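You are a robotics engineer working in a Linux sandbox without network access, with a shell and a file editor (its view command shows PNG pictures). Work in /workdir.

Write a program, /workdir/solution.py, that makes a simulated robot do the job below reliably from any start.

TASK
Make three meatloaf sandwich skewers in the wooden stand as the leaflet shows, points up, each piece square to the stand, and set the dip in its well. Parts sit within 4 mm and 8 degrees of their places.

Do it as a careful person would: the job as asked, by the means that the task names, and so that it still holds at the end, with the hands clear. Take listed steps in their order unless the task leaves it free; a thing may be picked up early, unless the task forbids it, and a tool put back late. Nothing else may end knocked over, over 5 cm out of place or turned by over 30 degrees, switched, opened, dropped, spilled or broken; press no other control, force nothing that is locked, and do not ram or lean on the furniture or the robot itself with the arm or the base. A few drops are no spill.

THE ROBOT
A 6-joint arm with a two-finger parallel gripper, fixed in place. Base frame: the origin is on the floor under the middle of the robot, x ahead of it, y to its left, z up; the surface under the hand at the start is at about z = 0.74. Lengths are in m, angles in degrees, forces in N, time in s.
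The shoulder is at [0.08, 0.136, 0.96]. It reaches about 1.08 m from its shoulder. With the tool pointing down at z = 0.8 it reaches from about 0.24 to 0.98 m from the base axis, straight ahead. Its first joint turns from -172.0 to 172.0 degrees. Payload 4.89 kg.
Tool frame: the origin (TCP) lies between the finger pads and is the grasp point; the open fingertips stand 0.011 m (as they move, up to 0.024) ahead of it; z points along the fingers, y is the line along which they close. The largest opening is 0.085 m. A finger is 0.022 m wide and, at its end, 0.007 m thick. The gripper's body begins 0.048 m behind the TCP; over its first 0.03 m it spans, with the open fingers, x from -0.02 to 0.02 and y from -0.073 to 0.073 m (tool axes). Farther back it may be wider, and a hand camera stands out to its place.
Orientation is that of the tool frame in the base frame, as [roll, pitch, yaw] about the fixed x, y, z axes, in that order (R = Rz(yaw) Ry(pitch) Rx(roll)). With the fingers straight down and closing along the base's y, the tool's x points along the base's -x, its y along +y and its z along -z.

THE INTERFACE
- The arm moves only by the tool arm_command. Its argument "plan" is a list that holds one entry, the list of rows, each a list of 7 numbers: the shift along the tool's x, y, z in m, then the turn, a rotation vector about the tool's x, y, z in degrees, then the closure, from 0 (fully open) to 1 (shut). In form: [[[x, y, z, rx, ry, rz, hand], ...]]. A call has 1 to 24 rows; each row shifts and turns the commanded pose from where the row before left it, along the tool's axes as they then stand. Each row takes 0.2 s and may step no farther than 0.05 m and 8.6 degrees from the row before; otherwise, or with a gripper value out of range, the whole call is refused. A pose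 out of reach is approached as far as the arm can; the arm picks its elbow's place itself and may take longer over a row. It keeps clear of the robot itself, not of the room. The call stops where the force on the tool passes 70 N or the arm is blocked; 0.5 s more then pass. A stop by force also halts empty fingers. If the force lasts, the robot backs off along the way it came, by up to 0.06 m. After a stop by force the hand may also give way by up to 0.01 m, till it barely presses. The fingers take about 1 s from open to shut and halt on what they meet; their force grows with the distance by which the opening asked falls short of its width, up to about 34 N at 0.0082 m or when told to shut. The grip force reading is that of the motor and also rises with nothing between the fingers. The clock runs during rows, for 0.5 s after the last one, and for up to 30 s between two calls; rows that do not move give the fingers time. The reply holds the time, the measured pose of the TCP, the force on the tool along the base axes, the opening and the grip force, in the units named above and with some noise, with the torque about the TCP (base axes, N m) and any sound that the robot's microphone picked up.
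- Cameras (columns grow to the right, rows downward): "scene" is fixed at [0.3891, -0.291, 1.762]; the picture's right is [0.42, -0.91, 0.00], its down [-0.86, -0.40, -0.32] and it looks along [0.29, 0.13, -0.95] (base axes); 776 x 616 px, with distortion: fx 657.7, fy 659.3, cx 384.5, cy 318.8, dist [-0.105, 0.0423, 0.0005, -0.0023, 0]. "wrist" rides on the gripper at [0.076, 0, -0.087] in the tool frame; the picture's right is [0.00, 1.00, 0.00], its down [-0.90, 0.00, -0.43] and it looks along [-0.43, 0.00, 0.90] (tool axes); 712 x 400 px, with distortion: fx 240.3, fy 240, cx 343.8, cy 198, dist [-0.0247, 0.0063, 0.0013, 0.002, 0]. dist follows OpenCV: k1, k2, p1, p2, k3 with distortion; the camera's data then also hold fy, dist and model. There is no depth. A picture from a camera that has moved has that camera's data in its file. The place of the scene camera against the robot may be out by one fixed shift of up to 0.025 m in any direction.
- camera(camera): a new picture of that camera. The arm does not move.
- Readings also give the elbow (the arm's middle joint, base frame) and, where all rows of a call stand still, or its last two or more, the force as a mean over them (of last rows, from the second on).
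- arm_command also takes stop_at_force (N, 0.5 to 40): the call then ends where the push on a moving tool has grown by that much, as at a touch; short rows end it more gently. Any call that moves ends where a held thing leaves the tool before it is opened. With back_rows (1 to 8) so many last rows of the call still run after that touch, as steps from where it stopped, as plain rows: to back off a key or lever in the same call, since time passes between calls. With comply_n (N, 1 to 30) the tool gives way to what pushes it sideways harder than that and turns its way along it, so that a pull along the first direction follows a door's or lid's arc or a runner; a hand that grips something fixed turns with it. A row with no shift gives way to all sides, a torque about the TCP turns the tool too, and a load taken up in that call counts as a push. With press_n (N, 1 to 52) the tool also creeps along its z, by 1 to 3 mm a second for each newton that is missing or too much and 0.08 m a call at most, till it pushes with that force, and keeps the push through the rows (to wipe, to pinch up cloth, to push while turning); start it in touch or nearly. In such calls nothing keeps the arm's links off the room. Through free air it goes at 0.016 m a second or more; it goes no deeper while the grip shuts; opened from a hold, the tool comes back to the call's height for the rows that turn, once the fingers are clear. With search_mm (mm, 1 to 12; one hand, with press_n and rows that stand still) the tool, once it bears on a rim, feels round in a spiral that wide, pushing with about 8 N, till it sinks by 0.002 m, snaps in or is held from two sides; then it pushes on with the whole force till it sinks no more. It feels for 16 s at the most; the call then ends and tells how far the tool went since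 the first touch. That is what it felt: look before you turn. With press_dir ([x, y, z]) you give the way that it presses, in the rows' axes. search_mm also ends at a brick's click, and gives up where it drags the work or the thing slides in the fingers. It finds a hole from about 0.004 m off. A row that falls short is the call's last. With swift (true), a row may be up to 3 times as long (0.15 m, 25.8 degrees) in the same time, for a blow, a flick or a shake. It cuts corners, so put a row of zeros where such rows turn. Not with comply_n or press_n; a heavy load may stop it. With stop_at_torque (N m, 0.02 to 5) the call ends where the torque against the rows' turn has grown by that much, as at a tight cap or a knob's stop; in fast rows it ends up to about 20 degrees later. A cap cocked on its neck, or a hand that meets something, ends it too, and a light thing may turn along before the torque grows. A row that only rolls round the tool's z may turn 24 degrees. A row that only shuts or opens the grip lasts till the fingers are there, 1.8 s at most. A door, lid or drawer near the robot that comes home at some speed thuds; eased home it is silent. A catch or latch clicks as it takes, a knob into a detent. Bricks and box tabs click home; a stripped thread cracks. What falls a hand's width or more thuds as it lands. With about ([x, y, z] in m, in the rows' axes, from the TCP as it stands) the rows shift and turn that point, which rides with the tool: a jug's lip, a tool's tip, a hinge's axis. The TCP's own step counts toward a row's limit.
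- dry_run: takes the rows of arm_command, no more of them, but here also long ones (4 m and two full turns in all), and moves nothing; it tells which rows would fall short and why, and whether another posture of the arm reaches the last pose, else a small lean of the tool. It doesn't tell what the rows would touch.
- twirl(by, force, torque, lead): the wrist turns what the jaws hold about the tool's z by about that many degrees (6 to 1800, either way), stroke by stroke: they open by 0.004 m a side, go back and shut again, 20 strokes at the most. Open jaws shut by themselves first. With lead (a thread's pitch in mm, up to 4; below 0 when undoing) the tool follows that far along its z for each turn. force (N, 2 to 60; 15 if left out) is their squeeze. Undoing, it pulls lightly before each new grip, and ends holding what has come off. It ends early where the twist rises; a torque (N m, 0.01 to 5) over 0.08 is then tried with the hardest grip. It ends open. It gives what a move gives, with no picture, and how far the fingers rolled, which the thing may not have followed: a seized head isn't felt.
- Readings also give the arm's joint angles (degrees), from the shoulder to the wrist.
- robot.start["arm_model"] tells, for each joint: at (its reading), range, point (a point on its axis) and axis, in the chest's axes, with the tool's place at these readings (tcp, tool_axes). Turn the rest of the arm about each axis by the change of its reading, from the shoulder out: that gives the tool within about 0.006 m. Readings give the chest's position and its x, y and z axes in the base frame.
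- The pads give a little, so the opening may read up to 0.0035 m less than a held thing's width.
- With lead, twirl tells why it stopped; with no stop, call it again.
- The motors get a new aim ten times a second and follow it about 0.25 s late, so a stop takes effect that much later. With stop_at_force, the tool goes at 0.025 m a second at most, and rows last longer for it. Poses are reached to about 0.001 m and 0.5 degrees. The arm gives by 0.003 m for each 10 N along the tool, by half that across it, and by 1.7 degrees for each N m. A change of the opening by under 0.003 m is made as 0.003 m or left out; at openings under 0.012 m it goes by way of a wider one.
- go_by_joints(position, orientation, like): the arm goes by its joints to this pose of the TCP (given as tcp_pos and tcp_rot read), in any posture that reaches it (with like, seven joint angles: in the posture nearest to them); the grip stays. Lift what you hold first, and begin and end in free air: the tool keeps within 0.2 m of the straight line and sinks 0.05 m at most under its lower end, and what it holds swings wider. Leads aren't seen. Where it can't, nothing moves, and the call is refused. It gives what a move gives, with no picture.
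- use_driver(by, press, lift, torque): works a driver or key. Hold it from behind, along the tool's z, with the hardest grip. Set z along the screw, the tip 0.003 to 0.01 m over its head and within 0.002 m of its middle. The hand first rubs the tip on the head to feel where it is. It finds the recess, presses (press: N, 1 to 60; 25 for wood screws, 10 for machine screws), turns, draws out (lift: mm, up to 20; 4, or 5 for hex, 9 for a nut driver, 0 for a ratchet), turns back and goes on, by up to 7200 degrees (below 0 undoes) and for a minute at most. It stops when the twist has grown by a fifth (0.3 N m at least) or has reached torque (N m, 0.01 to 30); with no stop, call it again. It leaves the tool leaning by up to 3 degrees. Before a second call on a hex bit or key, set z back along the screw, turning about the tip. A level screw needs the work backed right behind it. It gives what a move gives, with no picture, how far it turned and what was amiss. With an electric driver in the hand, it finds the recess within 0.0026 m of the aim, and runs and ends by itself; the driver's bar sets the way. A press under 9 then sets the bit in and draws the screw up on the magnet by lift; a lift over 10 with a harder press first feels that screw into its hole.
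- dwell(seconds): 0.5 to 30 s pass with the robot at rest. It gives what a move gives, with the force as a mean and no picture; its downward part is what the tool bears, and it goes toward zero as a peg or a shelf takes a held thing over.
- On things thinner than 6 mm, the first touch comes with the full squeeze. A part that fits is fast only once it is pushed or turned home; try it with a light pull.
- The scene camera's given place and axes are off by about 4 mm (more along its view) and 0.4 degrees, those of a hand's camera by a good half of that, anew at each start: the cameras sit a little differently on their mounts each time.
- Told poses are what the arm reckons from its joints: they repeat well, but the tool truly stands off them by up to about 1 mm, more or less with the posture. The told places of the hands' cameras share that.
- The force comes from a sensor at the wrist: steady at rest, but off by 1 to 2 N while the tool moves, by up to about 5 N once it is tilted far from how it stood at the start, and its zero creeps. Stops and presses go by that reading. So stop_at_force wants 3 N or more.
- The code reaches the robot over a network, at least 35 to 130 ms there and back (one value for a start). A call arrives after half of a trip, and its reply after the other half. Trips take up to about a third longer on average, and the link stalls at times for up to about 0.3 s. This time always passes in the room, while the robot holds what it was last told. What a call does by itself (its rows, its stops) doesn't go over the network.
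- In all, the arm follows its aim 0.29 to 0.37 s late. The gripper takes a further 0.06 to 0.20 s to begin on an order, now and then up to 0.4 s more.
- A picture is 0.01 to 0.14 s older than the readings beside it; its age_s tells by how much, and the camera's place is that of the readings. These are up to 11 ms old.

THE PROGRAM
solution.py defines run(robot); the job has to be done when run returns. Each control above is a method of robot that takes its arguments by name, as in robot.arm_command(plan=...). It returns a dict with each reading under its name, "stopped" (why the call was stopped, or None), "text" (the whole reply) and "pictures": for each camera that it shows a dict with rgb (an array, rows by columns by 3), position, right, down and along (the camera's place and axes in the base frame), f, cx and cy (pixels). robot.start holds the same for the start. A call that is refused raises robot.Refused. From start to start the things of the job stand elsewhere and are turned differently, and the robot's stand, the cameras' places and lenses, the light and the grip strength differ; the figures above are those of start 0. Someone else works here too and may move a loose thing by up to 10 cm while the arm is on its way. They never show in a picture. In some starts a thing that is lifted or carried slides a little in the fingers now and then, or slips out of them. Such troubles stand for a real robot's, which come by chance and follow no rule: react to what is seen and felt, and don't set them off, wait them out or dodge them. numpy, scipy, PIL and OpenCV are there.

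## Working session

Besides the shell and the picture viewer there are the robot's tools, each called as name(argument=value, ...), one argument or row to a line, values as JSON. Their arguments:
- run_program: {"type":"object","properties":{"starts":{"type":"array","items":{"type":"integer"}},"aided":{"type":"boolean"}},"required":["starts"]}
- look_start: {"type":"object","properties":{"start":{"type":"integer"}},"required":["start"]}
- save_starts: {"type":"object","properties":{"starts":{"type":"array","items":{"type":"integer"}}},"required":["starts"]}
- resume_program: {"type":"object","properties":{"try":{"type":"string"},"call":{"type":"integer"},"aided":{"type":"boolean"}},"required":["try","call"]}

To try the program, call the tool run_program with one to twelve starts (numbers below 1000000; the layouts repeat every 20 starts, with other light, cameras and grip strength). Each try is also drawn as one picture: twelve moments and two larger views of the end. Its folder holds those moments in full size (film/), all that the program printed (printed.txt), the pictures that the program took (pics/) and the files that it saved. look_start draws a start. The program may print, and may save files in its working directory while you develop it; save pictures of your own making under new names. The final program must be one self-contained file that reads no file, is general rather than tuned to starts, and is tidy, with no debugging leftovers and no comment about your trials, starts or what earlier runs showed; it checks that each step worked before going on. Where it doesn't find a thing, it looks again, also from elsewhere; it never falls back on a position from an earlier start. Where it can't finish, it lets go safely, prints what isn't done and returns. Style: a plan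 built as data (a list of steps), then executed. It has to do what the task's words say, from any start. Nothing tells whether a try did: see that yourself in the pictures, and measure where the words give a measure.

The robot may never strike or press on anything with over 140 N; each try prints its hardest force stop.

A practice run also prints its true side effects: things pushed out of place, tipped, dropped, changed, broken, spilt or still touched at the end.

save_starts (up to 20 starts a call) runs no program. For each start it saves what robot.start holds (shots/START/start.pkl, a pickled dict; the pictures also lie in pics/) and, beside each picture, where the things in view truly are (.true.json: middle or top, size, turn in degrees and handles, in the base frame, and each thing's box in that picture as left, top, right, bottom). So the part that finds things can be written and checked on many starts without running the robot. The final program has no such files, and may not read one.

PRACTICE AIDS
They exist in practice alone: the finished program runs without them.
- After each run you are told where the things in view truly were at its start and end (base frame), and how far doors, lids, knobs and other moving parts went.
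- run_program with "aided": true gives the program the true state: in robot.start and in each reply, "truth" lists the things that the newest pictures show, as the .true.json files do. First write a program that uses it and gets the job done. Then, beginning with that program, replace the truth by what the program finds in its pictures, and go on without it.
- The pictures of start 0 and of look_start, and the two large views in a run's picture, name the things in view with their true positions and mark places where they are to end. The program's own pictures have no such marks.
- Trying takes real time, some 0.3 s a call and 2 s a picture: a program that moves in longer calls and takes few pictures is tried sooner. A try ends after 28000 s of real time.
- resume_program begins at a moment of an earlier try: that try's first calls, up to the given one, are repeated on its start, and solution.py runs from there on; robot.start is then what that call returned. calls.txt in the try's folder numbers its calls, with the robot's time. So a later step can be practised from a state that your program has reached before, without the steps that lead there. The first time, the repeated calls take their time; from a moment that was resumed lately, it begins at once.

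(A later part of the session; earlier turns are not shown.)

```bash
cd /workdir && cat src/d_things.py src/d_tstray.py
```

```text
# --------------------------------------------------------------------------- the loose things

@dataclass
class Sighting:
    """The hole of a piece in one view, with the look of the face round it."""
    view: View
    point: np.ndarray
    colour: np.ndarray
    uneven: float
    mottle: float


def ground_in_view(view, z, step):
    """A level grid under the camera, and where the view on it is steep enough to judge."""
    height = view.position[2] - z
    grid = plane_grid(at_height(view.position, z), (1.25 * height,) * 2, step)
    good = view.sees(grid) & (np.linalg.norm(grid - at_height(view.position, z), axis=-1) < 1.25 * height)
    rows, columns = np.flatnonzero(good.any(1)), np.flatnonzero(good.any(0))
    return grid[rows[0]:rows[-1] + 1, columns[0]:columns[-1] + 1]


def face_look(view, top):
    """The colour of a piece's face, how its hue changes round the hole, and how mottled it is."""
    colours = view.colours(top + np.stack([circle(radius, 32) for radius in (0.009, 0.0115, 0.014)], 1))
    colour = np.median(colours, (0, 1))
    uneven = np.percentile(np.linalg.norm(hue_of(colours).mean(1) - hue_of(colour), axis=-1), 85) - 0.3 * saturation(colour) ** 2
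    green = np.log(colours[..., 1] + 8.0)
    mottle = np.median(np.abs(green - (np.roll(green, 2, 0) + np.roll(green, -2, 0)) / 2))
    return colour, uneven, mottle


def saturation(colour):
    return float(np.linalg.norm(hue_of(colour)))


def hue_miss(colour, kind, cast=0.0):
    """The distance of a colour's hue from those of a kind; where red or green is clipped, it may truly be brighter."""
    boosts = (plane_grid(np.array([0.3, 0.3, 0.0]), (0.3, 0.3), 0.1) * (colour > 250)).reshape(-1, 3)
    pale, deep = np.array(kind.hues)
    hues = hue_of(colour * np.exp(boosts)) - cast - pale
    share = np.clip(hues @ (deep - pale) / np.sum((deep - pale) ** 2), 0, 1)
    return float(np.min(np.linalg.norm(hues - share[:, None] * (deep - pale), axis=1) + 0.1 * boosts.max(1)))


def looks_like(colour, kind, cast):
    return hue_miss(colour, kind, cast) < 0.08 + 0.11 * saturation(colour)


def colour_cast(views, board):
    """The tint of light and camera, read off the board."""
    grid = plane_grid(np.zeros(3), board.size[:2] / 2, 0.01) @ board.axes.T + board.top
    colours = np.vstack([view.colours(grid)[view.sees(grid)] for view in views])
    return np.median(hue_of(colours[blueness(colours) > 0.9]), 0) - BOARD_HUE


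def spot_foods(view, board_z):
    """Pierced pieces in one view: a dark dot in an evenly coloured face."""
    found = []
    for dot in find_dots(view, ground_in_view(view, board_z + 0.012, 0.001), FOOD_HOLE):
        colour, uneven, mottle = face_look(view, dot)
        if uneven < 0.35 and min(hue_miss(colour, kind) for kind in FOODS) < 0.25:
            dot = centre_dot(view, dot, FOOD_HOLE)
            if dot is not None:
                found.append(Sighting(view, dot, colour, uneven, mottle))
    return found


def match_holes(sightings, board_z):
    """Group sightings of the same hole; gives (point, sightings) for each hole."""
    def agrees(sighting, point):
        gap = np.linalg.norm(sighting.view.slide(sighting.point, point) - point)
        return gap < 0.008 * np.linalg.norm(point - sighting.view.position)

    groups = []
    for index, a in enumerate(sightings):
        for b in sightings[:index]:
            apart = unit(a.point - a.view.position) @ unit(b.point - b.view.position) < np.cos(np.radians(12))
            if a.view is not b.view and apart and flat_distance(a.point, b.point) < 0.08:
                point, _ = triangulate([(a.view, a.point), (b.view, b.point)])
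                if -0.008 < point[2] - board_z < 0.075 and agrees(a, point):
                    group = [s for s in sightings if agrees(s, point)]
                    groups.append(group)
    holes, used = [], set()
    for group in sorted(groups, key=len, reverse=True):
        if len(group) > 1 and not used & set(map(id, group)):
            used |= set(map(id, group))
            holes.append((triangulate([(s.view, s.point) for s in group])[0], group))
    return holes


def outline(shape):
    """Points on the upper edge of a kind or a block, in runs of four, and the outward direction at each."""
    if shape.is_round:
        outward = circle(1.0, 48)
        return (outward * shape.size / 2).reshape(-1, 4, 3), outward.reshape(-1, 4, 3)
    outward = np.repeat(circle(1.0, 4), 12, 0)
    lengthwise = np.cross(UP, outward) * np.tile(np.linspace(-0.42, 0.42, 12), 4)[:, None]
    return ((outward / 2 + lengthwise) * shape.size).reshape(-1, 4, 3), outward.reshape(-1, 4, 3)


def edge_support(views, shape, tops, axes):
    """How well the pictures show the edges of a kind or a block, from 0 to 1, for each of a stack of poses."""
    rim, outward = outline(shape)
    rim, outward = (np.einsum("nij,rkj->nrki", axes, v) for v in (rim - 0.0004 * outward, outward))
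    normal = axes[:, None, None, :, 2]
    upper = rim + tops[:, None, None] - 0.0004 * normal
    total = weights = 0.0
    for view in views:
        sight = unit(upper - view.position)
        across = unit(np.cross(np.cross(normal, outward), sight))
        across *= 0.9 * np.linalg.norm(tops[0] - view.position) / view.focal[0]
        facing = np.clip(-(sight * outward).sum(-1).mean(-1) / 0.15, 0, 1)
        for points, weight in ((upper, 1 - 0.6 * facing), (upper - normal * (shape.size[2] - 0.0008), 0.6 * facing)):
            jump = np.log((view.colours(points + across) + 8.0) / (view.colours(points - across) + 8.0))
            jump = np.linalg.norm(jump.mean(2), axis=-1)
            weight = weight * view.sees(points).all(-1)
            total = total + (weight * jump / (jump + 0.25)).sum(-1)
            weights = weights + weight.sum(-1)
    return total / np.maximum(weights, 1e-6)


def leaning_axes(rows):
    """Axes for rows of (yaw, lean about x, lean about y), in degrees."""
    lean = Rotation.from_rotvec(np.column_stack([rows[:, 1:], np.zeros(len(rows))]), degrees=True)
    return (lean * Rotation.from_euler("z", rows[:, :1], degrees=True)).as_matrix()


def fit_piece(views, kind, top, may_lie_flat):
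    """The pose of a piece whose hole is at top, and the support that its edges give."""
    def score(rows):
        return edge_support(views, kind, np.tile(top, (len(rows), 1)), leaning_axes(rows))

    yaws = [0.0] if kind.is_round else np.arange(0.0, 90.0, 4.0)
    spin = 0.0 if kind.is_round else 2.0
    rows = np.array([(yaw, 0, 0) for yaw in yaws])
    flat = climb(score, rows[score(rows).argmax()], (spin, 0, 0), 5)
    rows = np.array([(yaw, *lean[:2]) for yaw in yaws for tilt in (8, 15, 22, 29, 37) for lean in circle(tilt, 2 + tilt // 2)])
    leaning = max((climb(score, row, (spin, 3, 3), 8) for row in rows[np.argsort(-score(rows))[:3]]), key=lambda fit: fit[1])
    is_flat = may_lie_flat and (np.hypot(*leaning[0][1:]) < 8 or leaning[1] < 1.1 * flat[1])
    row, support = flat if is_flat else leaning
    return Block.of(kind, top, leaning_axes(row[None])[0]), support


def readings_of(top, group, rests, cast):
    """For each kind that a hole's face may belong to, the merit of that reading and the piece."""
    colour = max((sighting.colour for sighting in group), key=saturation)
    nearest = sorted((sighting.view for sighting in group), key=lambda view: np.linalg.norm(view.position - top))[:3]
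    readings = {}
    for kind in FOODS:
        if looks_like(colour, kind, cast):
            may_lie_flat = min(abs(top[2] - kind.height - z) for z in rests) < 0.003
            piece, support = fit_piece(nearest, kind, top, may_lie_flat)
            hovers = piece.tilt < 5 and not may_lie_flat
            readings[kind] = support - hue_miss(colour, kind, cast) - 0.1 * hovers, piece
            piece.merit=readings[kind][0]; piece.colour=colour; piece.all=readings #DBG
    return readings


def find_foods(views, board, stand, cast, wanted, expected):
    """The loose pieces that at least two of the views show; in doubt they are taken for the expected kinds."""
    board_z = board.top[2]
    rests = board_z, board_z - BOARD_THICKNESS, stand.top[2]
    holes = [readings_of(top, group, rests, cast)
             for top, group in match_holes([s for view in views for s in spot_foods(view, board_z)], board_z)
             if wanted(top) and min(s.uneven for s in group) < 0.15 and np.median([s.mottle for s in group]) < 0.1]
    seats = [(kind, 0.2) for kind in expected] + [(kind, 0.35) for kind in FOODS for _ in holes]
    gains = np.array([[hole[kind][0] - least if kind in hole else 0.0 for kind, least in seats] for hole in holes])
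    gains = gains.reshape(len(holes), len(seats)).clip(0)
    return [holes[i][seats[j][0]][1] for i, j in zip(*optimize.linear_sum_assignment(-gains)) if gains[i, j] > 0]


def rim_support(views, tops, axes):
    """How well the pictures show the pot's white rim, from 0 to 1, for each of a stack of poses."""
    outward = np.einsum("nij,kj->nki", axes, circle(1.0, 32))
    total = weights = 0.0
    for view in views:
        reach = max(0.0028, 2.2 * np.linalg.norm(tops[0] - view.position) / view.focal[0])
        inner, rim, outer = (np.log(view.colours(tops[:, None] + outward * (DIP_RIM + k * reach)) + 8.0) for k in (-1, 0, 1))
        step_in = (rim - inner)[..., 1:].mean(-1).clip(0)
        step_out = (rim - outer).max(-1).clip(0)
        seen = view.sees(tops[:, None] + outward * DIP_RIM)
        total = total + (seen * (0.6 * step_in / (step_in + 0.4) + 0.4 * step_out / (step_out + 0.2))).sum(-1)
        weights = weights + seen.sum(-1)
    return total / np.maximum(weights, 24)


def fit_pot(views, guess):
    """The pose of the pot whose rim is near a guess, and the support that the rim gives."""
    def score(rows):
        return rim_support(views, rows[:, :3], leaning_axes(np.column_stack([np.zeros(len(rows)), rows[:, 3:]])))

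    fits = []
    for lean in (np.zeros(3), *circle(18.0, 6)):
        rows = np.array([(*point, *lean[:2]) for dz in np.arange(-0.012, 0.013, 0.004)
                         for point in plane_grid(guess + UP * dz, (0.012, 0.012), 0.002).reshape(-1, 3)])
        fits.append(climb(score, rows[score(rows).argmax()], (0.001, 0.001, 0.002, 5, 5)))
    row, support = max(fits, key=lambda fit: fit[1])
    if np.hypot(*row[3:]) < 6:
        row, support = climb(score, (*row[:3], 0, 0), (0.0005, 0.0005, 0.0005, 0, 0), 6)
    return Block.of(DIP, row[:3], leaning_axes(np.array([[0, *row[3:]]]))[0]), support


def find_pot(views, board, foods):
    """The pot as a red disc inside a white rim; None if the views do not show it."""
    step = 0.002
    rim_z = board.top[2] + DIP.height - 0.004
    guesses = []
    for view in views:
        grid = ground_in_view(view, rim_z - 0.006, step)
        red = np.clip((hue_of(view.colours(grid))[..., 0] - 0.5) / 0.3, 0, 1) * view.sees(grid)
        red = ndimage.gaussian_filter(red, 0.008 / step)
        for index in peaks(red, 0.3, 15):
            if all(flat_distance(view.slide(grid[index], food.top), food.top) > 0.02 for food in foods):
                guesses.append((red[index], grid[index]))
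    best, pot, tried = 0.3, None, []
    for _, guess in sorted(guesses, key=lambda guess: -guess[0]):
        if len(tried) < 4 and all(flat_distance(guess, other) > 0.02 for other in tried):
            tried.append(guess)
            guess = at_height(np.mean([g for _, g in guesses if flat_distance(g, guess) < 0.02], 0), rim_z)
            showing = [view for view in views if view.sees(guess + circle(0.02, 8)).all()]
            showing = sorted(showing, key=lambda view: np.linalg.norm(view.position - guess))[:3]
            if len(showing) > 1:
                thing, support = fit_pot(showing, guess)
                if support > best:
                    best, pot = support, thing
    return pot


def fit_stand(views, guess, reach):
    """The stand placed by its edges, within reach of a guess; None if the views show no such edges."""
    def axes_of(rows):
        return guess.axes @ leaning_axes(np.column_stack([rows[:, 2], np.zeros((len(rows), 2))]))

    def score(rows):
        return edge_support(views, guess, guess.top + rows[:, :2] @ guess.axes[:, :2].T, axes_of(rows))

    shifts = plane_grid(np.zeros(3), (reach, reach), 0.001).reshape(-1, 3)
    rows = np.array([(x, y, yaw) for x, y, _ in shifts for yaw in np.arange(-300 * reach, 301 * reach, 0.3)])
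    row, support = climb(score, rows[score(rows).argmax()], (0.0005, 0.0005, 0.15), 8)
    dbg('fit_stand', row * [1000, 1000, 1], round(support, 2))
    return Block(guess.point(*row[:2]), axes_of(row[None])[0], STAND_SIZE) if support > 0.3 else None


def sight_top(view, thing, reach):
    """Where one view puts the middle of a thing's top, within reach and in the plane of that top; else None."""
    if thing.kind is not DIP:
        return centre_dot(view, thing.top, FOOD_HOLE, thing.axes, reach)

    def score(shifts):
        return rim_support([view], thing.top + shifts @ thing.axes[:, :2].T, np.tile(thing.axes, (len(shifts), 1, 1)))

    shifts = plane_grid(np.zeros(3), (reach, reach), 0.001).reshape(-1, 3)[:, :2]
    shift, support = climb(score, shifts[score(shifts).argmax()], (0.0005, 0.0005), 6)
    dbg('rim', round(support, 2))
    return thing.top + thing.axes[:, :2] @ shift if support > 0.35 else None


def lies_as_known(view, thing):
    """Whether a view shows a thing where it is thought to be, and turned that way."""
    top = sight_top(view, thing, 0.004)
    dbg('lies_as_known', None if top is None else (thing.local(top) * 1000, thing.kind is DIP or edge_support([view], thing.kind, top[None], thing.axes[None])))
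    if top is None or np.linalg.norm(top - thing.top) > 0.0025:
        return False
    return thing.is_round or edge_support([view], thing.kind, top[None], thing.axes[None])[0] > 0.25


def fit_stacked(views, kind, top, cast):
    """The pose of a level piece on a skewer, with its top near a point; None if there is no such piece."""
    def score(rows):
        return edge_support(views, kind, rows[:, :3], leaning_axes(np.column_stack([rows[:, 3], np.zeros((len(rows), 2))])))

    yaws = [0.0] if kind.is_round else np.arange(-45.0, 45.0, 3.0)
    rows = np.array([(*point, yaw) for point in plane_grid(top, (0.0036, 0.0036), 0.0012).reshape(-1, 3) for yaw in yaws])
    row, support = climb(score, rows[score(rows).argmax()], (0.0006, 0.0006, 0.0006, 0.0 if kind.is_round else 1.5))
    colour = max((face_look(view, row[:3])[0] for view in views), key=saturation)
    dbg('fit_stacked', kind.name, (row[:3] - top) * 1000, row[3], round(support, 2), colour, round(hue_miss(colour, kind, cast), 2))
    return Block.of(kind, row[:3], turn("z", row[3])) if support > 0.3 and looks_like(colour, kind, cast) else None


# --------------------------------------------------------------------------- a skewer that has gone astray

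ROD_SECTION = 0.0013 * np.array([-3, -1, 0, 1, 3])      # beside it, on it, beside it
STEEP = 0.9                                             # upward part of the direction of a skewer that stands
ROD_EDGES = np.array([-0.003, -0.0012, 0.0012, 0.003])


def rod_look(sections):
    """How much log colours at ROD_SECTION look like a thin rod on an even ground, from 0 to 1."""
    left, inner, right = sections[..., :1, :], sections[..., 1:4, :], sections[..., 4:, :]
    differs = np.minimum(*(np.linalg.norm(inner - side, axis=-1) for side in (left, right))).mean(-1)
    differs = (differs - 0.5 * np.linalg.norm(left - right, axis=-1)[..., 0]).clip(0)
    return differs / (differs + 0.25)


def edges_look(sections):
    """How much log colours at ROD_EDGES show both edges of a skewer, from 0 to 1."""
    jumps = np.linalg.norm(sections[..., ::2, :] - sections[..., 1::2, :], axis=-1)
    return np.sqrt(np.prod(jumps / (jumps + 0.5), axis=-1))


def rod_axes(along):
    """Axes with z along a rod and y level."""
    level = unit(np.cross(UP, along) + [0.0, 1e-9, 0.0])
    return np.column_stack([np.cross(level, unit(along)), level, unit(along)])


def rod_sections(view, lines, shares, offsets):
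    """Log colours across each of a stack of lines, given by their ends, and whether the view shows them."""
    along = lines[:, 1:] - lines[:, :1]
    points = lines[:, :1] + along * shares[:, None]
    across = unit(np.cross(along, points - view.position))
    return np.log(view.colours(points[:, :, None] + across[:, :, None] * offsets[:, None]) + 8.0), view.sees(points)


def rod_support(views, lines, look=rod_look, offsets=ROD_SECTION, samples=12):
    """How well the views agree on a rod along each of a stack of lines."""
    total = looks = 0.0
    for view in views:
        sections, seen = rod_sections(view, lines, np.linspace(0.0, 1.0, samples), offsets)
        share = seen.mean(1)
        total = total + share * np.log(0.05 + (look(sections) * seen).mean(1) / np.maximum(share, 0.01))
        looks = looks + share
    return (np.exp(total / np.maximum(looks, 0.01)) - 0.05) * (looks > 2)


def thin_lines(view, middle, clutter, count=10):
    """The stretches of thin line that stand out most in a view, laid on the level of a point."""
    step, half = ROD_SECTION[3], 0.032
    found = []
    for yaw in range(0, 180, 5):
        grid = middle + plane_grid(np.zeros(3), (0.2, 0.2), step) @ turn("z", yaw).T
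        light = np.log(view.colours(grid) + 8.0)
        look = rod_look(np.stack([np.roll(light, round(offset / step), 1) for offset in ROD_SECTION], -2))
        look *= view.sees(grid) & (clutter.distance(grid) > 0.015)
        look = ndimage.uniform_filter1d(look, round(2 * half / step), axis=0, mode="constant")
        found += [(look[index], grid[index], turn("z", yaw)[:, 0]) for index in peaks(look, 0.15, 25)[:count]]
    lines = []
    for _, point, along in sorted(found, key=lambda line: -line[0]):
        if all(np.linalg.norm(point - np.linspace(*line, 5), axis=1).min() > 0.012 for line in lines):
            lines.append(np.array([point - half * along, point + half * along]))
    return lines[:count]


def refine_line(views, line, *measure):
    """Shift the ends of a line sideways on to the rod that the views show there."""
    def shifted(rows):
        return line + rows.reshape(-1, 2, 2) @ rod_axes(line[1] - line[0])[:, :2].T

    row, _ = climb(lambda rows: rod_support(views, shifted(rows), *measure), np.zeros(4), (0.001,) * 4, 10)
    return shifted(row)[0]


def skewer_on(views, line):
    """The skewer on a line, its point at the end that tapers, and how well its length stands out."""
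    step, offsets = 0.0005, np.linspace(-0.0036, 0.0036, 13)
    along, lengths = unit(line[1] - line[0]), np.arange(-0.11, 0.11, step)
    widths = []
    for view in views:
        (section,), (seen,) = rod_sections(view, line.mean(0) + np.array([[0 * along, along]]), lengths, offsets)
        grounds = section[:, :1], section[:, -1:], np.linspace(section[:, 0], section[:, -1], len(offsets), axis=1)
        differs = np.min([np.linalg.norm(section - ground, axis=-1) for ground in grounds], axis=0)
        widths.append(np.ma.masked_array(np.tanh(differs / 0.3).mean(1), ~seen))
    width = np.ma.median(np.ma.stack(widths), axis=0).filled(0.0)

    def mean_width(middle, sign, low, high):
        inward = SKEWER.height / 2 - sign * (lengths - middle)
        return width[(inward > low) & (inward < high)].mean()

    def ends(middle):
        return np.mean([mean_width(middle, sign, 0.0, 0.012) - mean_width(middle, sign, -0.008, 0.0) for sign in signs])

    def taper(sign):
        tips = [middle + shift for shift in np.arange(-0.002, 0.0021, step)]
        return np.mean([mean_width(tip, sign, 0.008, 0.012) - mean_width(tip, sign, 0.002, 0.006) for tip in tips])

    signs = (np.sign(along[2]),) if abs(along[2]) > STEEP else (1, -1)      # a standing one has its foot in a hole
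    middle = max(np.arange(-0.045, 0.045, step), key=lambda middle: ends(middle) + mean_width(middle, 1, 0.0, SKEWER.height))
    sign = max(signs, key=taper)
    dbg('skewer_on', np.array([taper(s) for s in signs]), ends(middle))
    skewer_on.width = width #DBG
    return Block.of(SKEWER, line.mean(0) + along * (middle + sign * SKEWER.height / 2), rod_axes(sign * along)), ends(middle)


def shaft_line(skewer):
    """The ends of the part of a skewer that is as thick as can be and not in a hole."""
    hidden = STAND_HOLE_DEPTH if skewer.axes[2, 2] > STEEP else 0.002
    return np.array([skewer.point(z=-SKEWER_POINT), skewer.point(z=hidden - SKEWER.height)])


def fit_stray(views, line):
    """The skewer near a line, and the support that the views give it."""
    for measure in ((rod_look, ROD_SECTION, 40), (edges_look, ROD_EDGES, 80)):
        skewer, ends = skewer_on(views, refine_line(views, line, *measure))
        line = shaft_line(skewer)
    return skewer, min(rod_support(views, line[None], samples=40)[0], 1.5 * ends)


def find_stray(views, middle, blocks, clutter):
    """A skewer near a point, in any pose that is clear of the blocks; None if the views show none."""
    heights = middle[2] + np.arange(-0.036, 0.1, 0.004)
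    guesses = []
    for view in views:
        for line in thin_lines(view, middle, clutter):
            first, second = ([view.slide(end, at_height(end, z)) for z in heights] for end in line)
            lines = np.array([(a, b) for a in first for b in second if np.linalg.norm(a - b) < SKEWER.height])
            inner = np.linspace(lines[:, 0], lines[:, 1], 5)
            free = np.min([block.distance(inner).mean(0) for block in (*blocks, clutter)], axis=0) > 0.0
            support = rod_support(views, lines) * free
            guesses.append((support.max(), lines[support.argmax()]))
    fits = [fit_stray(views, line) for support, line in sorted(guesses, key=lambda guess: -guess[0])[:6] if support > 0.2]
    fits = [(skewer, support) for skewer, support in fits
            if support > 0.25 and all(block.distance(skewer.middle) > -0.002 for block in blocks)
            and clutter.distance(at_height(skewer.middle, clutter.table_z)[None]) > 0.012]
    dbg('find_stray', [(fit[0].middle, round(fit[1], 2)) for fit in fits])
    find_stray.guesses = guesses #DBG
    return max(fits, key=lambda fit: fit[1])[0] if fits else None
```

```bash
cd /workdir && cat src/e_hand.py src/g_plan.py; cat w/dev.py w/exp4.py
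```

```text
# --------------------------------------------------------------------------- the arm

FULL_OPENING = 0.085
PAD_HALF_WIDTH = 0.011
PALM = 0.048                        # behind the TCP
CAMERA = np.array([0.076, 0.0, -0.087])
BASE_AXIS = np.array([0.06, 0.0, 0.96])
ARM_SPAN = 0.802                    # shoulder to wrist with the elbow still a little bent
WRIST_ASIDE, WRIST_LINK, WRIST_TO_TCP, WRIST_RADIUS = 0.134, 0.100, 0.242, 0.07
ROLL_LIMIT = 160.0
FIRM = 2.0                          # grip force that is enough for food, which dents from 7 N on
STILL = (0.0,) * 6
HOVER = 0.032                       # over a thing, before taking it and after leaving it


def fingertip(opening):
    """How far the fingertips stand ahead of the TCP."""
    return 0.011 + 0.92 * (np.sqrt(0.05715 ** 2 - (opening / 2 - 0.0049) ** 2) - 0.043)


def heading(axes):
    """The tool's yaw, as in pointing_down."""
    return float(np.degrees(np.arctan2(-axes[0, 1], axes[1, 1])))


def hand_boxes(opening):
    """The hand as boxes (low corner, high corner) in the tool frame; the last three are out of the camera's view."""
    tip, half = fingertip(opening), opening / 2
    finger = [((-PAD_HALF_WIDTH, half, tip - 0.007), (PAD_HALF_WIDTH, half + 0.0075, tip)),
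              ((-PAD_HALF_WIDTH, half, tip - 0.038), (PAD_HALF_WIDTH, half + 0.0125, tip - 0.007)),
              ((-0.02, half, tip - 0.065), (0.02, half + 0.031, tip - 0.038)),
              ((-0.02, half, -0.10), (0.02, min(half + 0.045, 0.074), tip - 0.065))]
    boxes = finger + [((x0, -y1, z0), (x1, -y0, z1)) for (x0, y0, z0), (x1, y1, z1) in finger]
    boxes += [((-0.02, -0.045, -0.08), (0.02, 0.045, -PALM)),
              ((-0.04, -0.04, -0.20), (0.04, 0.04, -0.08)),
              ((0.068, -0.018, -0.12), (0.107, 0.018, -0.078)),
              ((-0.062, -0.022, -0.127), (-0.035, 0.022, -0.078))]
    return np.array(boxes)


def box_points(low, high, spacing=np.inf):
    """Points on the faces of a box; its corners alone if no spacing is given."""
    lines = [np.linspace(a, b, 2 + int((b - a) / spacing)) for a, b in zip(low, high)]
    points = np.stack(np.meshgrid(*lines), -1).reshape(-1, 3)
    return points[(np.isclose(points, low) | np.isclose(points, high)).any(1)]


@lru_cache(maxsize=None)
def hand_points(opening):
    return np.vstack([box_points(low, high, 0.004 if high[2] > -0.02 else 0.009) for low, high in hand_boxes(opening)])


def wrist_joints(position, axes):
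    """The middles of the two wrist housings and the arm's azimuth for a tool pose."""
    last = position - WRIST_TO_TCP * axes[:, 2]
    out = last - BASE_AXIS
    azimuth = np.arctan2(out[1], out[0]) - np.arcsin(min(1.0, WRIST_ASIDE / np.hypot(out[0], out[1])))
    shoulder_axis = np.array([-np.sin(azimuth), np.cos(azimuth), 0.0])
    first = last - WRIST_ASIDE * shoulder_axis - WRIST_LINK * unit(np.cross(axes[:, 2], shoulder_axis))
    return np.array([first, last]), np.degrees(azimuth)


def in_reach(position, axes):
    joints, azimuth = wrist_joints(position, axes)
    return 0.25 < np.linalg.norm(joints[0] - BASE_AXIS) < ARM_SPAN and abs(azimuth - heading(axes)) < ROLL_LIMIT


def drawn_in(position, axes):
    """The position, drawn toward the robot as far as needed to be within the span of the arm."""
    inward = unit(at_height(BASE_AXIS - position, 0.0))
    for _ in range(20):
        excess = np.linalg.norm(wrist_joints(position, axes)[0][0] - BASE_AXIS) - ARM_SPAN
        if excess < 0:
            break
        position = position + inward * (excess + 0.0005)
    return position


def between(start, end, share):
    """The pose at a share of the way between two poses; the tool never turns through its back."""
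    yaws = heading(start[1]), heading(end[1])
    first, last = turn("z", -yaws[0]) @ start[1], turn("z", -yaws[1]) @ end[1]
    lean = Rotation.from_rotvec(share * Rotation.from_matrix(first.T @ last).as_rotvec()).as_matrix()
    return start[0] + share * (end[0] - start[0]), turn("z", yaws[0] + share * (yaws[1] - yaws[0])) @ first @ lean


def route(start, end, step):
    """Poses from one to another, at most a step or a row apart, straight where that keeps them in reach."""
    swing = abs(heading(end[1]) - heading(start[1])) + np.degrees(np.arccos(np.clip(start[1][:, 2] @ end[1][:, 2], -1, 1)))
    count = int(max(1, np.ceil(np.linalg.norm(end[0] - start[0]) / step), np.ceil(swing / 7.5)))
    while True:
        inner = [between(start, end, k / count) for k in range(1, count)]
        poses = [start, *((drawn_in(*pose), pose[1]) for pose in inner), end]
        if count > 200 or max(np.linalg.norm(b[0] - a[0]) for a, b in zip(poses, poses[1:])) < 0.049:
            return poses
        count += 1 + count // 4


class Hand:
    """Moves the tool to poses in the base frame and keeps track of the commanded pose and of what is held."""

    def __init__(self, robot):
        self.robot = robot
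        self.reading = robot.start
        self.position, self.axes = self.measured()
        self.opening = FULL_OPENING
        self.mount = np.zeros(6)
        self.load = None            # what is held, as a Block in the tool frame

    def measured(self):
        axes = Rotation.from_euler("xyz", self.reading["tcp_rot"], degrees=True).as_matrix()
        return np.array(self.reading["tcp_pos"], float), axes

    def command(self, rows, **options):
        """Run rows with the present opening; gives the reason if something stopped the arm."""
        closure = float(np.clip(1 - self.opening / FULL_OPENING, 0, 1))
        try:
            self.reading = self.robot.arm_command(plan=[[[*map(float, row), closure] for row in rows]], **options)
        except self.robot.Refused as refusal:
            raise Trouble(f"the robot refused a move ({refusal})") from refusal
        stopped = self.reading["stopped"]
        if stopped:
            self.position, self.axes = self.measured()
            dbg('stopped', stopped[:60], self.reading['force'], self.position, self.reading['width'], self.reading['finger_force'])
        return stopped

    def move(self, position, axes=None, step=0.045, force=None):
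        """Go to a pose; with a force, stop at a touch.  Tells whether the pose was reached."""
        end = np.array(position, float), self.axes if axes is None else axes
        options = {} if force is None else {"stop_at_force": force}
        for _ in range(8):
            poses = route((self.position, self.axes), end, step)[:24]
            rows = [[*(a[1].T @ (b[0] - a[0])), *Rotation.from_matrix(a[1].T @ b[1]).as_rotvec(degrees=True)]
                    for a, b in zip(poses, poses[1:])]
            stopped = self.command(rows + [STILL], **options)
            on_track = not stopped and np.linalg.norm(self.measured()[0] - poses[-1][0]) < 0.004
            self.position, self.axes = between(poses[-1], self.measured(), 0.3 if on_track else 1.0)
            self.mind_load()
            if on_track and poses[-1] is end:
                return True
            if stopped and "left the tool" not in stopped:
                break
        if force is None:
            raise Trouble(f"the arm did not get there ({stopped or 'out of reach'})")
        return False

    def shift(self, way, step=0.012, force=None):
        return self.move(drawn_in(self.position + way, self.axes), step=step, force=force)

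    def set_opening(self, opening):
        self.opening = float(np.clip(opening, 0.0, FULL_OPENING))
        self.command([STILL] * 2)

    def close_on(self, kind):
        """Close for a light hold; tells whether the opening then suits such a thing."""
        for opening in kind.grips:
            if opening != kind.grips[0]:
                self.set_opening(kind.width + 0.004)        # the jaws make no small changes
            self.set_opening(opening)
            self.command([STILL])
            dbg('grip', kind.name, round(opening * 1000, 1), self.reading['width'], self.reading['finger_force'], self.reading['force'])
            if self.reading["finger_force"] > FIRM:
                break
        return max(kind.width - 0.005, kind.width / 2) < self.reading["width"] < kind.width + 0.003

    def mind_load(self):
        """Notice the loss of what is held; where the fingers do not feel it clearly, look for it."""
        if self.load is not None:
            felt = self.reading["width"] > self.opening + 0.0006 and self.reading["finger_force"] > FIRM
            if not felt and (self.load.kind is SKEWER or self.sight_load() is None):
                name, self.load = self.load.kind.name, None
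                raise Trouble(f"the {name} slipped out of the fingers")

    def hold(self, thing):
        """Note a thing as held: the pads have centred it and turned it square to themselves."""
        self.load = self.to_tool(thing)
        self.load = Block.of(thing.kind, self.load.top * [1, 0, 1], turn("y", 180.0 + self.slant))

    def release(self, opening):
        self.load = None
        self.set_opening(opening)

    def sight_load(self):
        """How far a picture puts the held thing from its noted place, in the tool frame; None if it is not seen."""
        held = self.to_base(self.load)
        top = sight_top(self.look(), held, 0.010)
        dbg('load', held.kind.name, self.load.top * 1000, None if top is None else self.measured()[1].T @ (top - held.top) * 1000, self.reading['finger_force'])
        return None if top is None else self.measured()[1].T @ (top - held.top)

    def sees_load(self):
        """Whether the thing just gripped is seen near its noted place, which is then corrected."""
        off = self.sight_load()
        if off is None or np.linalg.norm(off) > 0.004:
            return False
        self.load.top = self.load.top + off
        return True

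    def load_stays(self):
        """Whether the held thing is still between the pads.  One that seems nearer to the camera has slid down."""
        off = self.sight_load()
        if off is None or abs(off[1]) > 0.002 or not -0.0025 < off[0] < 0.007:
            return False
        if off[0] > 0.0015:
            sight = self.load.top + off - CAMERA
            off = off - sight * off[0] / sight[0]
        self.load.top = self.load.top + off
        return True

    def check_load(self):
        if not self.load_stays():
            raise Trouble(f"the {self.load.kind.name} has shifted in the fingers")

    @property
    def slant(self):
        """How far the held thing is turned about the closing axis from standing upright under the hand."""
        return float(np.degrees(np.arctan2(-self.load.axes[0, 2], -self.load.axes[2, 2])))

    def outline(self):
        """Points on the hand and on what it holds, in the tool frame."""
        points = hand_points(self.opening)
        return points if self.load is None else np.vstack([points, self.load.surface()])

    def to_tool(self, block):
        position, axes = self.measured()
        return Block(axes.T @ (block.top - position), axes.T @ block.axes, block.size, block.is_round, block.kind)

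    def to_base(self, block):
        position, axes = self.measured()
        return Block(position + axes @ block.top, axes @ block.axes, block.size, block.is_round, block.kind)

    def pose_for(self, top, axes):
        """The tool pose that gives the held thing this pose."""
        tool_axes = axes @ self.load.axes.T
        return top - tool_axes @ self.load.top, tool_axes

    def look(self):
        position, axes = self.measured()
        picture = self.robot.camera(camera="wrist")["pictures"]["wrist"]
        boxes = hand_boxes(self.reading["width"])[:-3]
        return View(picture, self.mount, [position + box_points(*box) @ axes.T for box in boxes])

    def look_past_load(self):
        view = self.look()
        if self.load is not None:
            view.cover(self.to_base(self.load).surface())
        return view


# --------------------------------------------------------------------------- the plan

@dataclass
class Step:
    aim: str
    action: Callable
    check: Callable
    arguments: tuple = ()


LAYERS = ((TOAST,) * 3, (MEATLOAF,) * 3, (TOMATO, CHEESE, CUCUMBER), (TOAST,) * 3)     # from the end without the well
PLAN = [
    Step("find the stand", Cell.locate_stand, Cell.stand_is_known),
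    Step("find the rack and the parts", Cell.map_board, Cell.board_is_mapped),
    *(Step(f"stand skewer {place + 1} in its hole", Cell.plant_skewer, Cell.skewer_stands, (place,)) for place in range(3)),
    *(Step(f"thread {kind.name} on skewer {place + 1} as layer {level + 1}", Cell.thread, Cell.piece_is_on,
           (place, level, kind))
      for level, layer in enumerate(LAYERS) for place, kind in enumerate(layer)),
    Step("set the dip in its well", Cell.set_dip, Cell.dip_is_in),
    Step("take the hand away", Cell.withdraw, Cell.hand_is_clear),
]
ATTEMPTS = 6


def attempt(aim, action, *arguments):
    """The action's result; if it meets trouble, say so and give None."""
    try:
        return action(*arguments)
    except (Trouble, ValueError, LookupError) as trouble:
        if not isinstance(trouble, Trouble): print(_tb.format_exc()) #DBG
        print(f"{aim}: {trouble}")


def carry_out(cell, step):
    """Try a step until its check passes."""
    for _ in range(ATTEMPTS):
        dbg('STEP', step.aim, cell.hand.reading['clock'])
        attempt(step.aim, step.action, cell, *step.arguments)
        for _ in range(ATTEMPTS):
            if cell.hand.load is not None:
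                attempt("free the hand", cell.lay_down)
        if attempt(step.aim, step.check, cell, *step.arguments):
            return True
    return False


def run(robot):
    cell = Cell(robot)
    for index, step in enumerate(PLAN):
        if not carry_out(cell, step):
            attempt("let go", cell.let_go)
            print("Not done:", "; ".join(later.aim for later in PLAN[index:]))
            return
    print("The three skewers and the dip are in the stand.")

# ---- development harness
import pickle as _pk, time as _tm, traceback as _tb
np.set_printoptions(precision=4, suppress=True, linewidth=200)
_LOG=[]
def dbg(*a): print('   .',len(_LOG),*a)
class _Rec:
    def __init__(s,r): s._r=r; s.start=r.start; s.Refused=r.Refused
    def __getattr__(s,n):
        f=getattr(s._r,n)
        def g(**k):
            r=f(**k); _LOG.append((n,k,{a:b for a,b in r.items() if a!='pictures'})); return r
        return g
def _save(robot,extra=None):
    _pk.dump(dict(start={a:b for a,b in robot.start.items() if a!='pictures'},log=_LOG,extra=extra),open('log.pkl','wb'))
_run=run
_print=print
def run(robot):
    import io,builtins
    global print
    f=open('full.txt','w')
    def print(*a):
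        _print(*a,file=f); f.flush()
        if not str(a[0]).startswith('   .'): _print(len(_LOG),*a)
    try: _run(_Rec(robot))
    except Exception: print(_tb.format_exc())
    finally: _save(robot)

_rng=None; _dropped=set(); _bring=Cell.bring_over
def _bring_over(self,mouth,*a):
    hand=self.hand; key=len(self.shafts)
    if hand.load.kind is SKEWER and key not in _dropped:
        _dropped.add(key)
        goal=hand.pose_for(mouth+UP*(.105+.018),self.stand.axes)[0]; f=_rng.uniform(-.15,.9)
        if f<0:
            hand.release(.012); hand.shift(UP*.07); raise Trouble('TEST drop at once')
        hand.move(at_height(hand.position,goal[2])); p0=hand.position.copy()
        hand.move(p0+f*(goal-p0)+1e-4); hand.load=None; hand.opening=.012
        hand.move(goal,step=.02); hand.shift(UP*.05)
        raise Trouble('TEST drop %.2f'%f)
    _bring(self,mouth,*a)
Cell.bring_over=_bring_over
_stray=Cell.take_stray
def _take_stray(self,s):
    T=[t for l in _LOG[-8:] for t in l[2].get('truth',[]) if 'steel' in t['name']]
    t=min(T,key=lambda t:np.linalg.norm(t['centre']-s.middle),default=None)
    if t: print('   stray: true',t['centre'],t['tilt'],'err',np.round((s.middle-t['centre'])*1e3,1),'tilt %.1f'%s.tilt)
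    _stray(self,s)
Cell.take_stray=_take_stray
PLAN=PLAN[:5]
_run0=run
def run(robot):
    global _rng
    _rng=np.random.default_rng(int(abs(robot.start['tcp_pos'][1])*1e6+robot.start['tcp_pos'][0]*1e5)+SEED)
    _run0(robot)
    T=[t for l in _LOG[-3:] for t in l[2].get('truth',[]) if 'steel' in t['name']]
    print('END',{(*t['centre'],t.get('tilt')) for t in T})
SEED=1
```

```bash
cd /workdir && sed -n 1,360p src/f_job.py
```

```text
# --------------------------------------------------------------------------- the work

LOOKOUTS = ((0.54, -0.12, 1.12), (0.54, 0.20, 1.12), (0.50, -0.42, 1.12), (0.36, -0.10, 1.15), (0.68, -0.10, 1.12))
LOOK_HEIGHT = 0.130                 # of the TCP over the stand: a held piece clears the skewers
SURVEY_HEIGHT = 0.280
SURVEYS = (                         # TCP places from the middle of the stand; later sets fill the gaps
    [(-0.06, y) for y in (0.33, 0.11, -0.11, -0.33)] + [(0.10, y) for y in (-0.33, -0.11, 0.11, 0.33)],
    [(0.02, y) for y in (0.44, 0.22, 0.0, -0.22, -0.44)] + [(-0.16, y) for y in (-0.44, -0.22, 0.0, 0.22, 0.44)],
    [(0.18, y) for y in (0.55, 0.36, 0.18, 0.0, -0.18, -0.36, -0.55)] + [(-0.10, y) for y in (-0.55, 0.55)])
CALIBRATION_POSES = (               # x, y, z from the middle hole; yaw, pitch
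    (0.00, 0.00, 0.125, 0, 0), (0.01, 0.00, 0.075, 0, 0), (0.00, 0.00, 0.125, 0, -25), (0.04, 0.00, 0.125, 0, 25),
    (0.01, 0.06, 0.125, 45, 0), (0.02, 0.06, 0.125, 90, 0), (0.01, -0.06, 0.125, -45, 0), (0.02, -0.06, 0.125, -90, 0))
ROUND_SKEWER = ((-0.06, -0.085), (-0.065, 0.0), (-0.06, 0.085))    # camera places from what is looked at
BESIDE = ((-0.07, -0.09), (-0.07, 0.09))
FURTHER = ((-0.02, -0.11), (-0.12, 0.0), (-0.02, 0.11))
STRAY_SEARCH = ((0.05, 0.03), (-0.10, 0.03), (0.02, 0.24), (0.02, -0.20))
ROUND_STRAY = ((0.035, -0.05), (-0.035, -0.05), (-0.035, 0.05), (0.035, 0.05))     # along it and across it
TOUCH = 3.5
CREEP = 0.0012                      # row length where a touch would dent something
SKEWER_GRIP = 0.032                 # below its point
SKEWER_OPENING = 0.018
RACK_SLOTS = (1, 0, -1)
PROBES = sorted(((0.0011 * along, 0.001 * across) for along in range(-4, 5) for across in (0, -1, 1)),
                key=lambda probe: np.hypot(probe[0], 1.8 * probe[1]))    # along the pads and across them
SQUARE_ENOUGH = 6.0


@dataclass
class Grasp:
    position: np.ndarray
    axes: np.ndarray
    opening: float
    merit: float


def is_handy(thing):
    """Whether the arm reaches a thing in a way by which it can be put in its place, without reaching over it."""
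    pitches = (-45, 45) if thing.kind is SKEWER else (0,)
    turns = [thing.axes @ pointing_down(spin, pitch) for spin in (0, 180) for pitch in pitches]
    return any(axes[2, 2] < -0.6 and axes[0, 2] > -0.1 and in_reach(thing.middle + UP * 0.05, axes) for axes in turns)


class Cell:
    """What is known of the table, and the actions that the plan is made of."""

    def __init__(self, robot):
        self.hand = Hand(robot)
        self.stand = self.board = self.rack = self.clutter = self.cast = None
        self.things = []                                # the loose ones
        self.unfound = 0                                # how many the last full search did not find
        self.twist = 0                                  # turn of the jaws on round things, new for each try
        self.racked = RACK_SLOTS                        # slots of the rack that hold a skewer
        self.shafts = {}                                # skewers in the stand, by place
        self.stacks = [[] for _ in STAND_HOLES]         # the pieces on each, as last seen

    # ---- room to move

    def stack_top(self, place):
        return stand_holes(self.stand)[place] + UP * sum(piece.kind.height for piece in self.stacks[place])

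    @property
    def stacked(self):
        return [piece for stack in self.stacks for piece in stack]

    @property
    def point_z(self):
        return self.stand.top[2] - STAND_HOLE_DEPTH + SKEWER.height

    def obstacles(self):
        rod = np.array([0.012, 0.012, SKEWER.height])
        points = [self.rack.point(y=slot * RACK_PITCH, z=SKEWER.height - RACK_SIZE[2]) for slot in self.racked]
        points += [at_height(self.stack_top(place), self.point_z) for place in self.shafts]
        rods = [Block(point, np.eye(3), rod, True) for point in points]
        return [self.stand, self.rack, *self.things, *self.stacked, *rods]

    def room(self, points, position, axes, blocks):
        """The least gap between the blocks and points that ride with the tool, or the wrist."""
        points = position + points @ axes.T
        joints, _ = wrist_joints(position, axes)
        gaps = [self.clutter.distance(points).min() + 0.002, self.clutter.distance(joints).min() - WRIST_RADIUS]
        for block in blocks:
            reach = np.linalg.norm(block.size) / 2
            if flat_distance(block.middle, position) < reach + 0.25:
                near = points[points[:, 2] < block.top[2] + reach * np.sin(np.radians(block.tilt)) + 0.02]
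                gaps += [block.distance(near).min(initial=1.0), block.distance(joints).min() - WRIST_RADIUS]
        return min(gaps)

    def ground_gap(self, points, position, axes):
        points = position + points @ axes.T
        return min(self.board.distance(points).min(), points[:, 2].min() - self.clutter.table_z)

    def travel(self, position, axes):
        """Go to a pose clear of everything, and low for as long as possible, so that nothing has far to fall."""
        hand = self.hand
        points, blocks = hand.outline(), self.obstacles()
        tallest = max((kind.height for kind in [thing.kind for thing in self.things] + self.missing()), default=0.006)
        poses = route((hand.position, hand.axes), (at_height(position, hand.position[2]), axes), 0.012)
        level = max(hand.position[2], *(self.board.top[2] + tallest + 0.006 - (points @ pose[1][2]).min() for pose in poses))
        levels = []
        for spot, tool_axes in poses:
            while level < self.point_z + 0.14 and self.room(points, at_height(spot, level), tool_axes, blocks) < 0.01:
                level += 0.01
            levels.append(level)
        legs = [(position, axes, max(level, position[2]))]
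        last_low = max(0, levels.count(levels[0]) - 3)
        if hand.load is not None and legs[0][2] > levels[0] + 0.02 and flat_distance(poses[last_low][0], hand.position) > 0.04:
            legs.insert(0, (*poses[last_low], levels[0]))
        for spot, tool_axes, level in legs:
            if level > hand.position[2] + 0.002:
                hand.shift(UP * (level - hand.position[2]), step=0.045)
            if spot is not position or level > position[2] + 0.001:
                hand.move(drawn_in(at_height(spot, level), tool_axes), tool_axes)
        hand.move(position, axes)

    # ---- looking

    def view_from(self, spot, target):
        """A picture of a target with the camera as near to a spot as there is room for and the hand not in the way."""
        points, blocks = self.hand.outline(), self.obstacles()
        best = None
        for yaw in self.stand.yaw + np.arange(-120, 121, 30):
            axes = pointing_down(yaw)
            for rise in np.arange(0.0, 0.16, 0.02):
                position = drawn_in(spot + UP * rise - axes @ CAMERA, axes)
                if self.room(points, position, axes, blocks) > 0.012:
                    break
            if in_reach(position, axes):
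                camera = position + axes @ CAMERA
                sight = axes.T @ (target - camera)
                ahead = np.degrees(np.arctan2(-sight[0], sight[2]))
                cost = np.linalg.norm(camera - spot) + 0.01 * max(0, ahead - 24, -4 - ahead) + 0.0004 * abs(yaw)
                if best is None or cost < best[0]:
                    best = cost, position, axes
        if best is None:
            raise Trouble("a place to look from is out of reach")
        self.travel(*best[1:])
        return self.hand.look_past_load()

    def views_of(self, target, offsets, height=LOOK_HEIGHT):
        """Pictures of a target from camera places given as offsets in the stand's axes."""
        height += self.stand.top[2] - CAMERA[2]
        spots = [at_height(target + self.stand.axes[:, :2] @ offset, height) for offset in offsets]
        if flat_distance(spots[-1], self.hand.position) < flat_distance(spots[0], self.hand.position):
            spots.reverse()
        return [self.view_from(spot, target) for spot in spots]

    def take_stock(self, views, covered=lambda point: True):
        """Replace what is known of the loose things, where the views cover them, by what they show."""
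        def wanted(point):
            core = point - UP * 0.005 + circle(0.012, 8)
            return (covered(point) and all(flat_distance(point, self.stack_top(place)) > 0.008 for place in self.shafts)
                    and all(block.distance(core).min() > -0.002 for block in (self.stand, *self.stacked)))

        self.things = [thing for thing in self.things if not covered(thing.top)]
        self.things += find_foods(views, self.board, self.stand, self.cast, wanted, self.missing())
        foods = [thing for thing in self.things if thing.kind is not DIP]
        pot = find_pot(views, self.board, foods + self.stacked)
        if pot is not None and covered(pot.top):
            self.things = foods + [pot]

    def inspect(self, thing):
        """Look closely at a thing and at what lies round it, from more sides if it does not show at once."""
        def covered(point):
            showing = [view for view in views if view.sees(point + circle(0.016, 8)).all()
                       and flat_distance(view.position, point) < 1.05 * (view.position[2] - point[2])]
            return len(showing) > 1

        views = []
        facing = 0.15 * self.stand.axes[:, :2].T @ thing.axes[:, 2]
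        for offsets in (BESIDE, FURTHER):
            views += self.views_of(thing.top, offsets + facing)
            self.take_stock(views, covered)
            found = [other for other in self.things if other.kind is thing.kind and flat_distance(other.top, thing.top) < 0.11]
            if found and thing not in found and np.linalg.norm(views[0].position - views[-1].position) > 0.1:
                break
        return [other for other in found if other is not thing]

    def survey_views(self, places):
        hand, axes = self.hand, pointing_down(self.stand.yaw)
        height = self.stand.top[2] + SURVEY_HEIGHT
        hand.move(drawn_in(at_height(hand.position, height), hand.axes))
        views = []
        for x, y in places:
            hand.move(drawn_in(self.stand.point(x, y, SURVEY_HEIGHT), axes), axes)
            views.append(hand.look_past_load())
        return views

    def missing(self):
        """The kinds of the parts that are not accounted for."""
        known = [thing.kind for thing in (*self.things, *self.stacked, self.hand.load) if thing is not None]
        return [kind for kind in (*FOODS, DIP) for _ in range(kind.count - known.count(kind))]

    def look_everywhere(self, views=()):
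        """Go over the table, from ever more places, until every part is accounted for."""
        views = list(views)
        for places in SURVEYS[1 if views else 0:]:
            views += self.survey_views(places)
            self.take_stock(views)
            dbg('look_everywhere', len(self.things), [kind.name for kind in self.missing()])
            self.unfound = len(self.missing())
            if not self.unfound:
                return

    def is_stand_moved(self, stand):
        return np.linalg.norm(stand_holes(stand) - stand_holes(self.stand), axis=1).max() > 0.0015

    def shows_stand(self, views):
        """Whether views show the stand in its known place."""
        stand = fit_stand(views, self.stand, 0.002)
        return stand is not None and not self.is_stand_moved(stand)

    def refind_stand(self):
        """Find the stand anew; if it has been moved, so have the pieces on it."""
        rough = find_stand(*self.survey_views([(0.0, 0.0)]))
        if rough is not None:
            yaw = self.stand.yaw + wrap(rough.yaw - self.stand.yaw, 180)
            rough = Block(at_height(rough.top, self.stand.top[2]), turn("z", yaw), STAND_SIZE)
            stand = fit_stand(self.views_of(rough.top, FURTHER), rough, 0.009)
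            if stand is not None and self.is_stand_moved(stand):
                dbg('stand moved', self.stand.local(stand.top) * 1000, stand.yaw - self.stand.yaw)
                for piece in self.stacked:
                    piece.top, piece.axes = stand.point(*self.stand.local(piece.top)), stand.axes @ self.stand.axes.T @ piece.axes
                self.stand = stand

    def views_on_stand(self, spot, offsets):
        """Pictures of a spot given in the stand's axes, after making sure of where the stand is."""
        stand = self.stand
        views = self.views_of(stand.point(*spot), offsets)
        if not self.shows_stand(views):
            self.refind_stand()
        return views if self.stand is stand else self.views_of(self.stand.point(*spot), offsets)

    # ---- taking and leaving things

    def grasp_at(self, thing, axes, pitch, shift, blocks):
        """The best grasp of a thing with these tool axes, shifted sideways from its middle; None if there is none."""
        normal, width = thing.axes[:, 2], thing.kind.width
        corner = np.array([PAD_HALF_WIDTH * np.sign(normal @ axes[:, 0]) * -1, 0.0, fingertip(width)])
        anchor = corner * [min(1.0, abs(pitch) / 40), 0, 1]
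        sunk = -normal @ (axes @ (corner - anchor)) if pitch else 0.0
        aside = shift * np.cross(axes[:, 1], normal)
        full = min(0.014, 0.68 * thing.kind.height + 0.0005)
        for overlap in np.arange(full, 0.0045, -0.001):
            position = thing.top - normal * (overlap - sunk) + aside - axes @ anchor
            if not in_reach(position, axes) or not in_reach(position + normal * HOVER, axes):
                return None
            if min(self.ground_gap(hand_points(width + more), position, axes) for more in (0, 0.012)) > 0.0018:
                break
        else:
            return None
        best = None
        for gap in (0.006, 0.004, 0.0025):
            points = hand_points(width + 2 * gap)
            room = min(self.room(points, position + normal * back, axes, blocks) for back in (0, HOVER / 2))
            merit = min(gap, room) - 0.6 * (full - overlap) - 0.0001 * abs(pitch) - 0.2 * abs(shift) - 4e-6 * abs(heading(axes))
            if room > 0.0005 and (best is None or merit > best.merit):
                best = Grasp(position, axes, width + 2 * gap, merit)
            if room > gap:
                break
        return best

    def best_grasp(self, thing):
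        """The grasp that leaves the fingers most room; square on and centred where that is possible."""
        blocks = [block for block in self.obstacles() if block is not thing]
        best = None
        for pitch in (0, -12, 12, -20, 20, -28, 28, -36, 36):
            for shift in (0.0,) if thing.is_round else (0.0, -0.004, 0.004, -0.008, 0.008):
                if best is None or best.merit < 0.005 - 0.0001 * abs(pitch) - 0.2 * abs(shift):
                    for spin in range(self.twist, 360, 36) if thing.is_round else range(0, 360, 90):
                        grasp = self.grasp_at(thing, thing.axes @ pointing_down(spin, pitch), pitch, shift, blocks)
                        if grasp is not None and (best is None or grasp.merit > best.merit):
                            best = grasp
        return best

    def choose(self, kind):
        """The loose thing of this kind that is easiest to take, as seen from close by just now, and its grasp."""
        def easiest(things):
            pairs = [(thing, self.best_grasp(thing)) for thing in things if thing.kind is kind]
            return max(pairs, key=lambda pair: pair[1].merit if pair[1] else -1, default=(None, None))

        self.twist = (self.twist + 15) % 36
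        if len(self.missing()) > self.unfound or all(thing.kind is not kind for thing in self.things):
            self.look_everywhere()
        thing, _ = easiest(self.things)
        if thing is None:
            raise Trouble(f"no {kind.name} is to be seen")
        thing, grasp = easiest(self.inspect(thing))
        if thing is None:
            raise Trouble(f"the {kind.name} is not where it was")
        if grasp is None:
            raise Trouble(f"the fingers cannot get at the {kind.name}")
        return thing, grasp

    def close_round(self, thing, grasp, hover):
        """Come down on a thing from a hover and take hold of it."""
        hand, kind, normal = self.hand, thing.kind, thing.axes[:, 2]
        if not (hand.move(grasp.position + normal * 0.016, step=0.005, force=TOUCH)
                and hand.move(grasp.position, step=CREEP, force=TOUCH)):
            hand.move(hover, step=0.012)
            raise Trouble(f"a finger met something at the {kind.name}")
        if not hand.close_on(kind):
            hand.set_opening(grasp.opening)
            hand.move(hover, step=0.012)
            raise Trouble(f"the fingers did not close on the {kind.name}")
        hand.hold(thing)

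    def take(self, thing, grasp):
        hand, kind = self.hand, thing.kind
        dbg('take', kind.name, thing.top, 'yaw %.1f tilt %.1f' % (thing.yaw, thing.tilt), 'heading %.1f' % heading(grasp.axes), 'lean %.1f' % np.degrees(np.arccos(min(1, -grasp.axes[:, 2] @ thing.axes[:, 2]))), 'open %.1f merit %.1f' % (grasp.opening * 1000, grasp.merit * 1000))
        hover = grasp.position + thing.axes[:, 2] * HOVER
        hand.set_opening(grasp.opening)
        self.travel(hover, grasp.axes)
        if not lies_as_known(hand.look(), thing):
            raise Trouble(f"the {kind.name} is not where it was")
        self.close_round(thing, grasp, hover)
        if not hand.sees_load():
            hand.release(grasp.opening)
            hand.move(hover, step=0.012)
            raise Trouble(f"the {kind.name} is not between the fingers")
        self.things = [other for other in self.things if other is not thing]
        hand.move(hover, step=0.012)
        hand.check_load()

    def lay_down(self):
        """Set the held thing on the nearest free part of the board, lying as flat as the hand allows."""
        hand, blocks = self.hand, self.obstacles()
        kind, points = hand.load.kind, hand.outline()
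        rest = np.copysign(90.0, hand.slant) if kind is SKEWER else 0.0
        tilt = turn("y", hand.slant + np.clip(rest - hand.slant, -45, 45))
        spots = plane_grid(self.board.top, (0.4, 0.4), 0.01).reshape(-1, 3)
        free = np.min([-self.board.beside(spots) + 0.015, *(block.beside(spots) for block in blocks)], axis=0)
        cost = np.linalg.norm(spots - hand.position, axis=1) + 15 * np.maximum(0, 0.06 - free)
        for spot in spots[np.argsort(cost)[:400]]:
            for yaw in sorted(range(-150, 151, 30), key=lambda yaw: abs(yaw - heading(hand.axes))):
                thing = Block.of(kind, np.zeros(3), turn("z", yaw) @ tilt)
                thing.top = spot - at_height(thing.middle, thing.surface()[:, 2].min())
                position, axes = hand.pose_for(thing.top, thing.axes)
                if (in_reach(position + UP * 0.08, axes) and is_handy(thing)
                        and self.room(points, position, axes, blocks) > 0.008):
                    return self.lay_as(thing)
        raise Trouble(f"there is no room to put the {kind.name} down")

    def lay_as(self, thing):
        hand = self.hand
        dbg('lay_as', thing.kind.name, thing.middle, thing.yaw, thing.tilt)
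        position, axes = hand.pose_for(thing.top, thing.axes)
        self.travel(position + UP * HOVER, axes)
        if hand.move(position + UP * 0.014, step=0.004, force=TOUCH):
            hand.move(position + UP * 0.0003, step=CREEP, force=TOUCH)
        hand.release(thing.kind.width + 0.010)
        self.things.append(thing)
        hand.shift(UP * 0.06)

    def fetch(self, kind):
        """Take a thing of this kind; one that can be reached only at too great a slant is first laid better."""
        for _ in range(3):
            if kind is SKEWER:
                self.take_skewer()
            else:
                self.take(*self.choose(kind))
```

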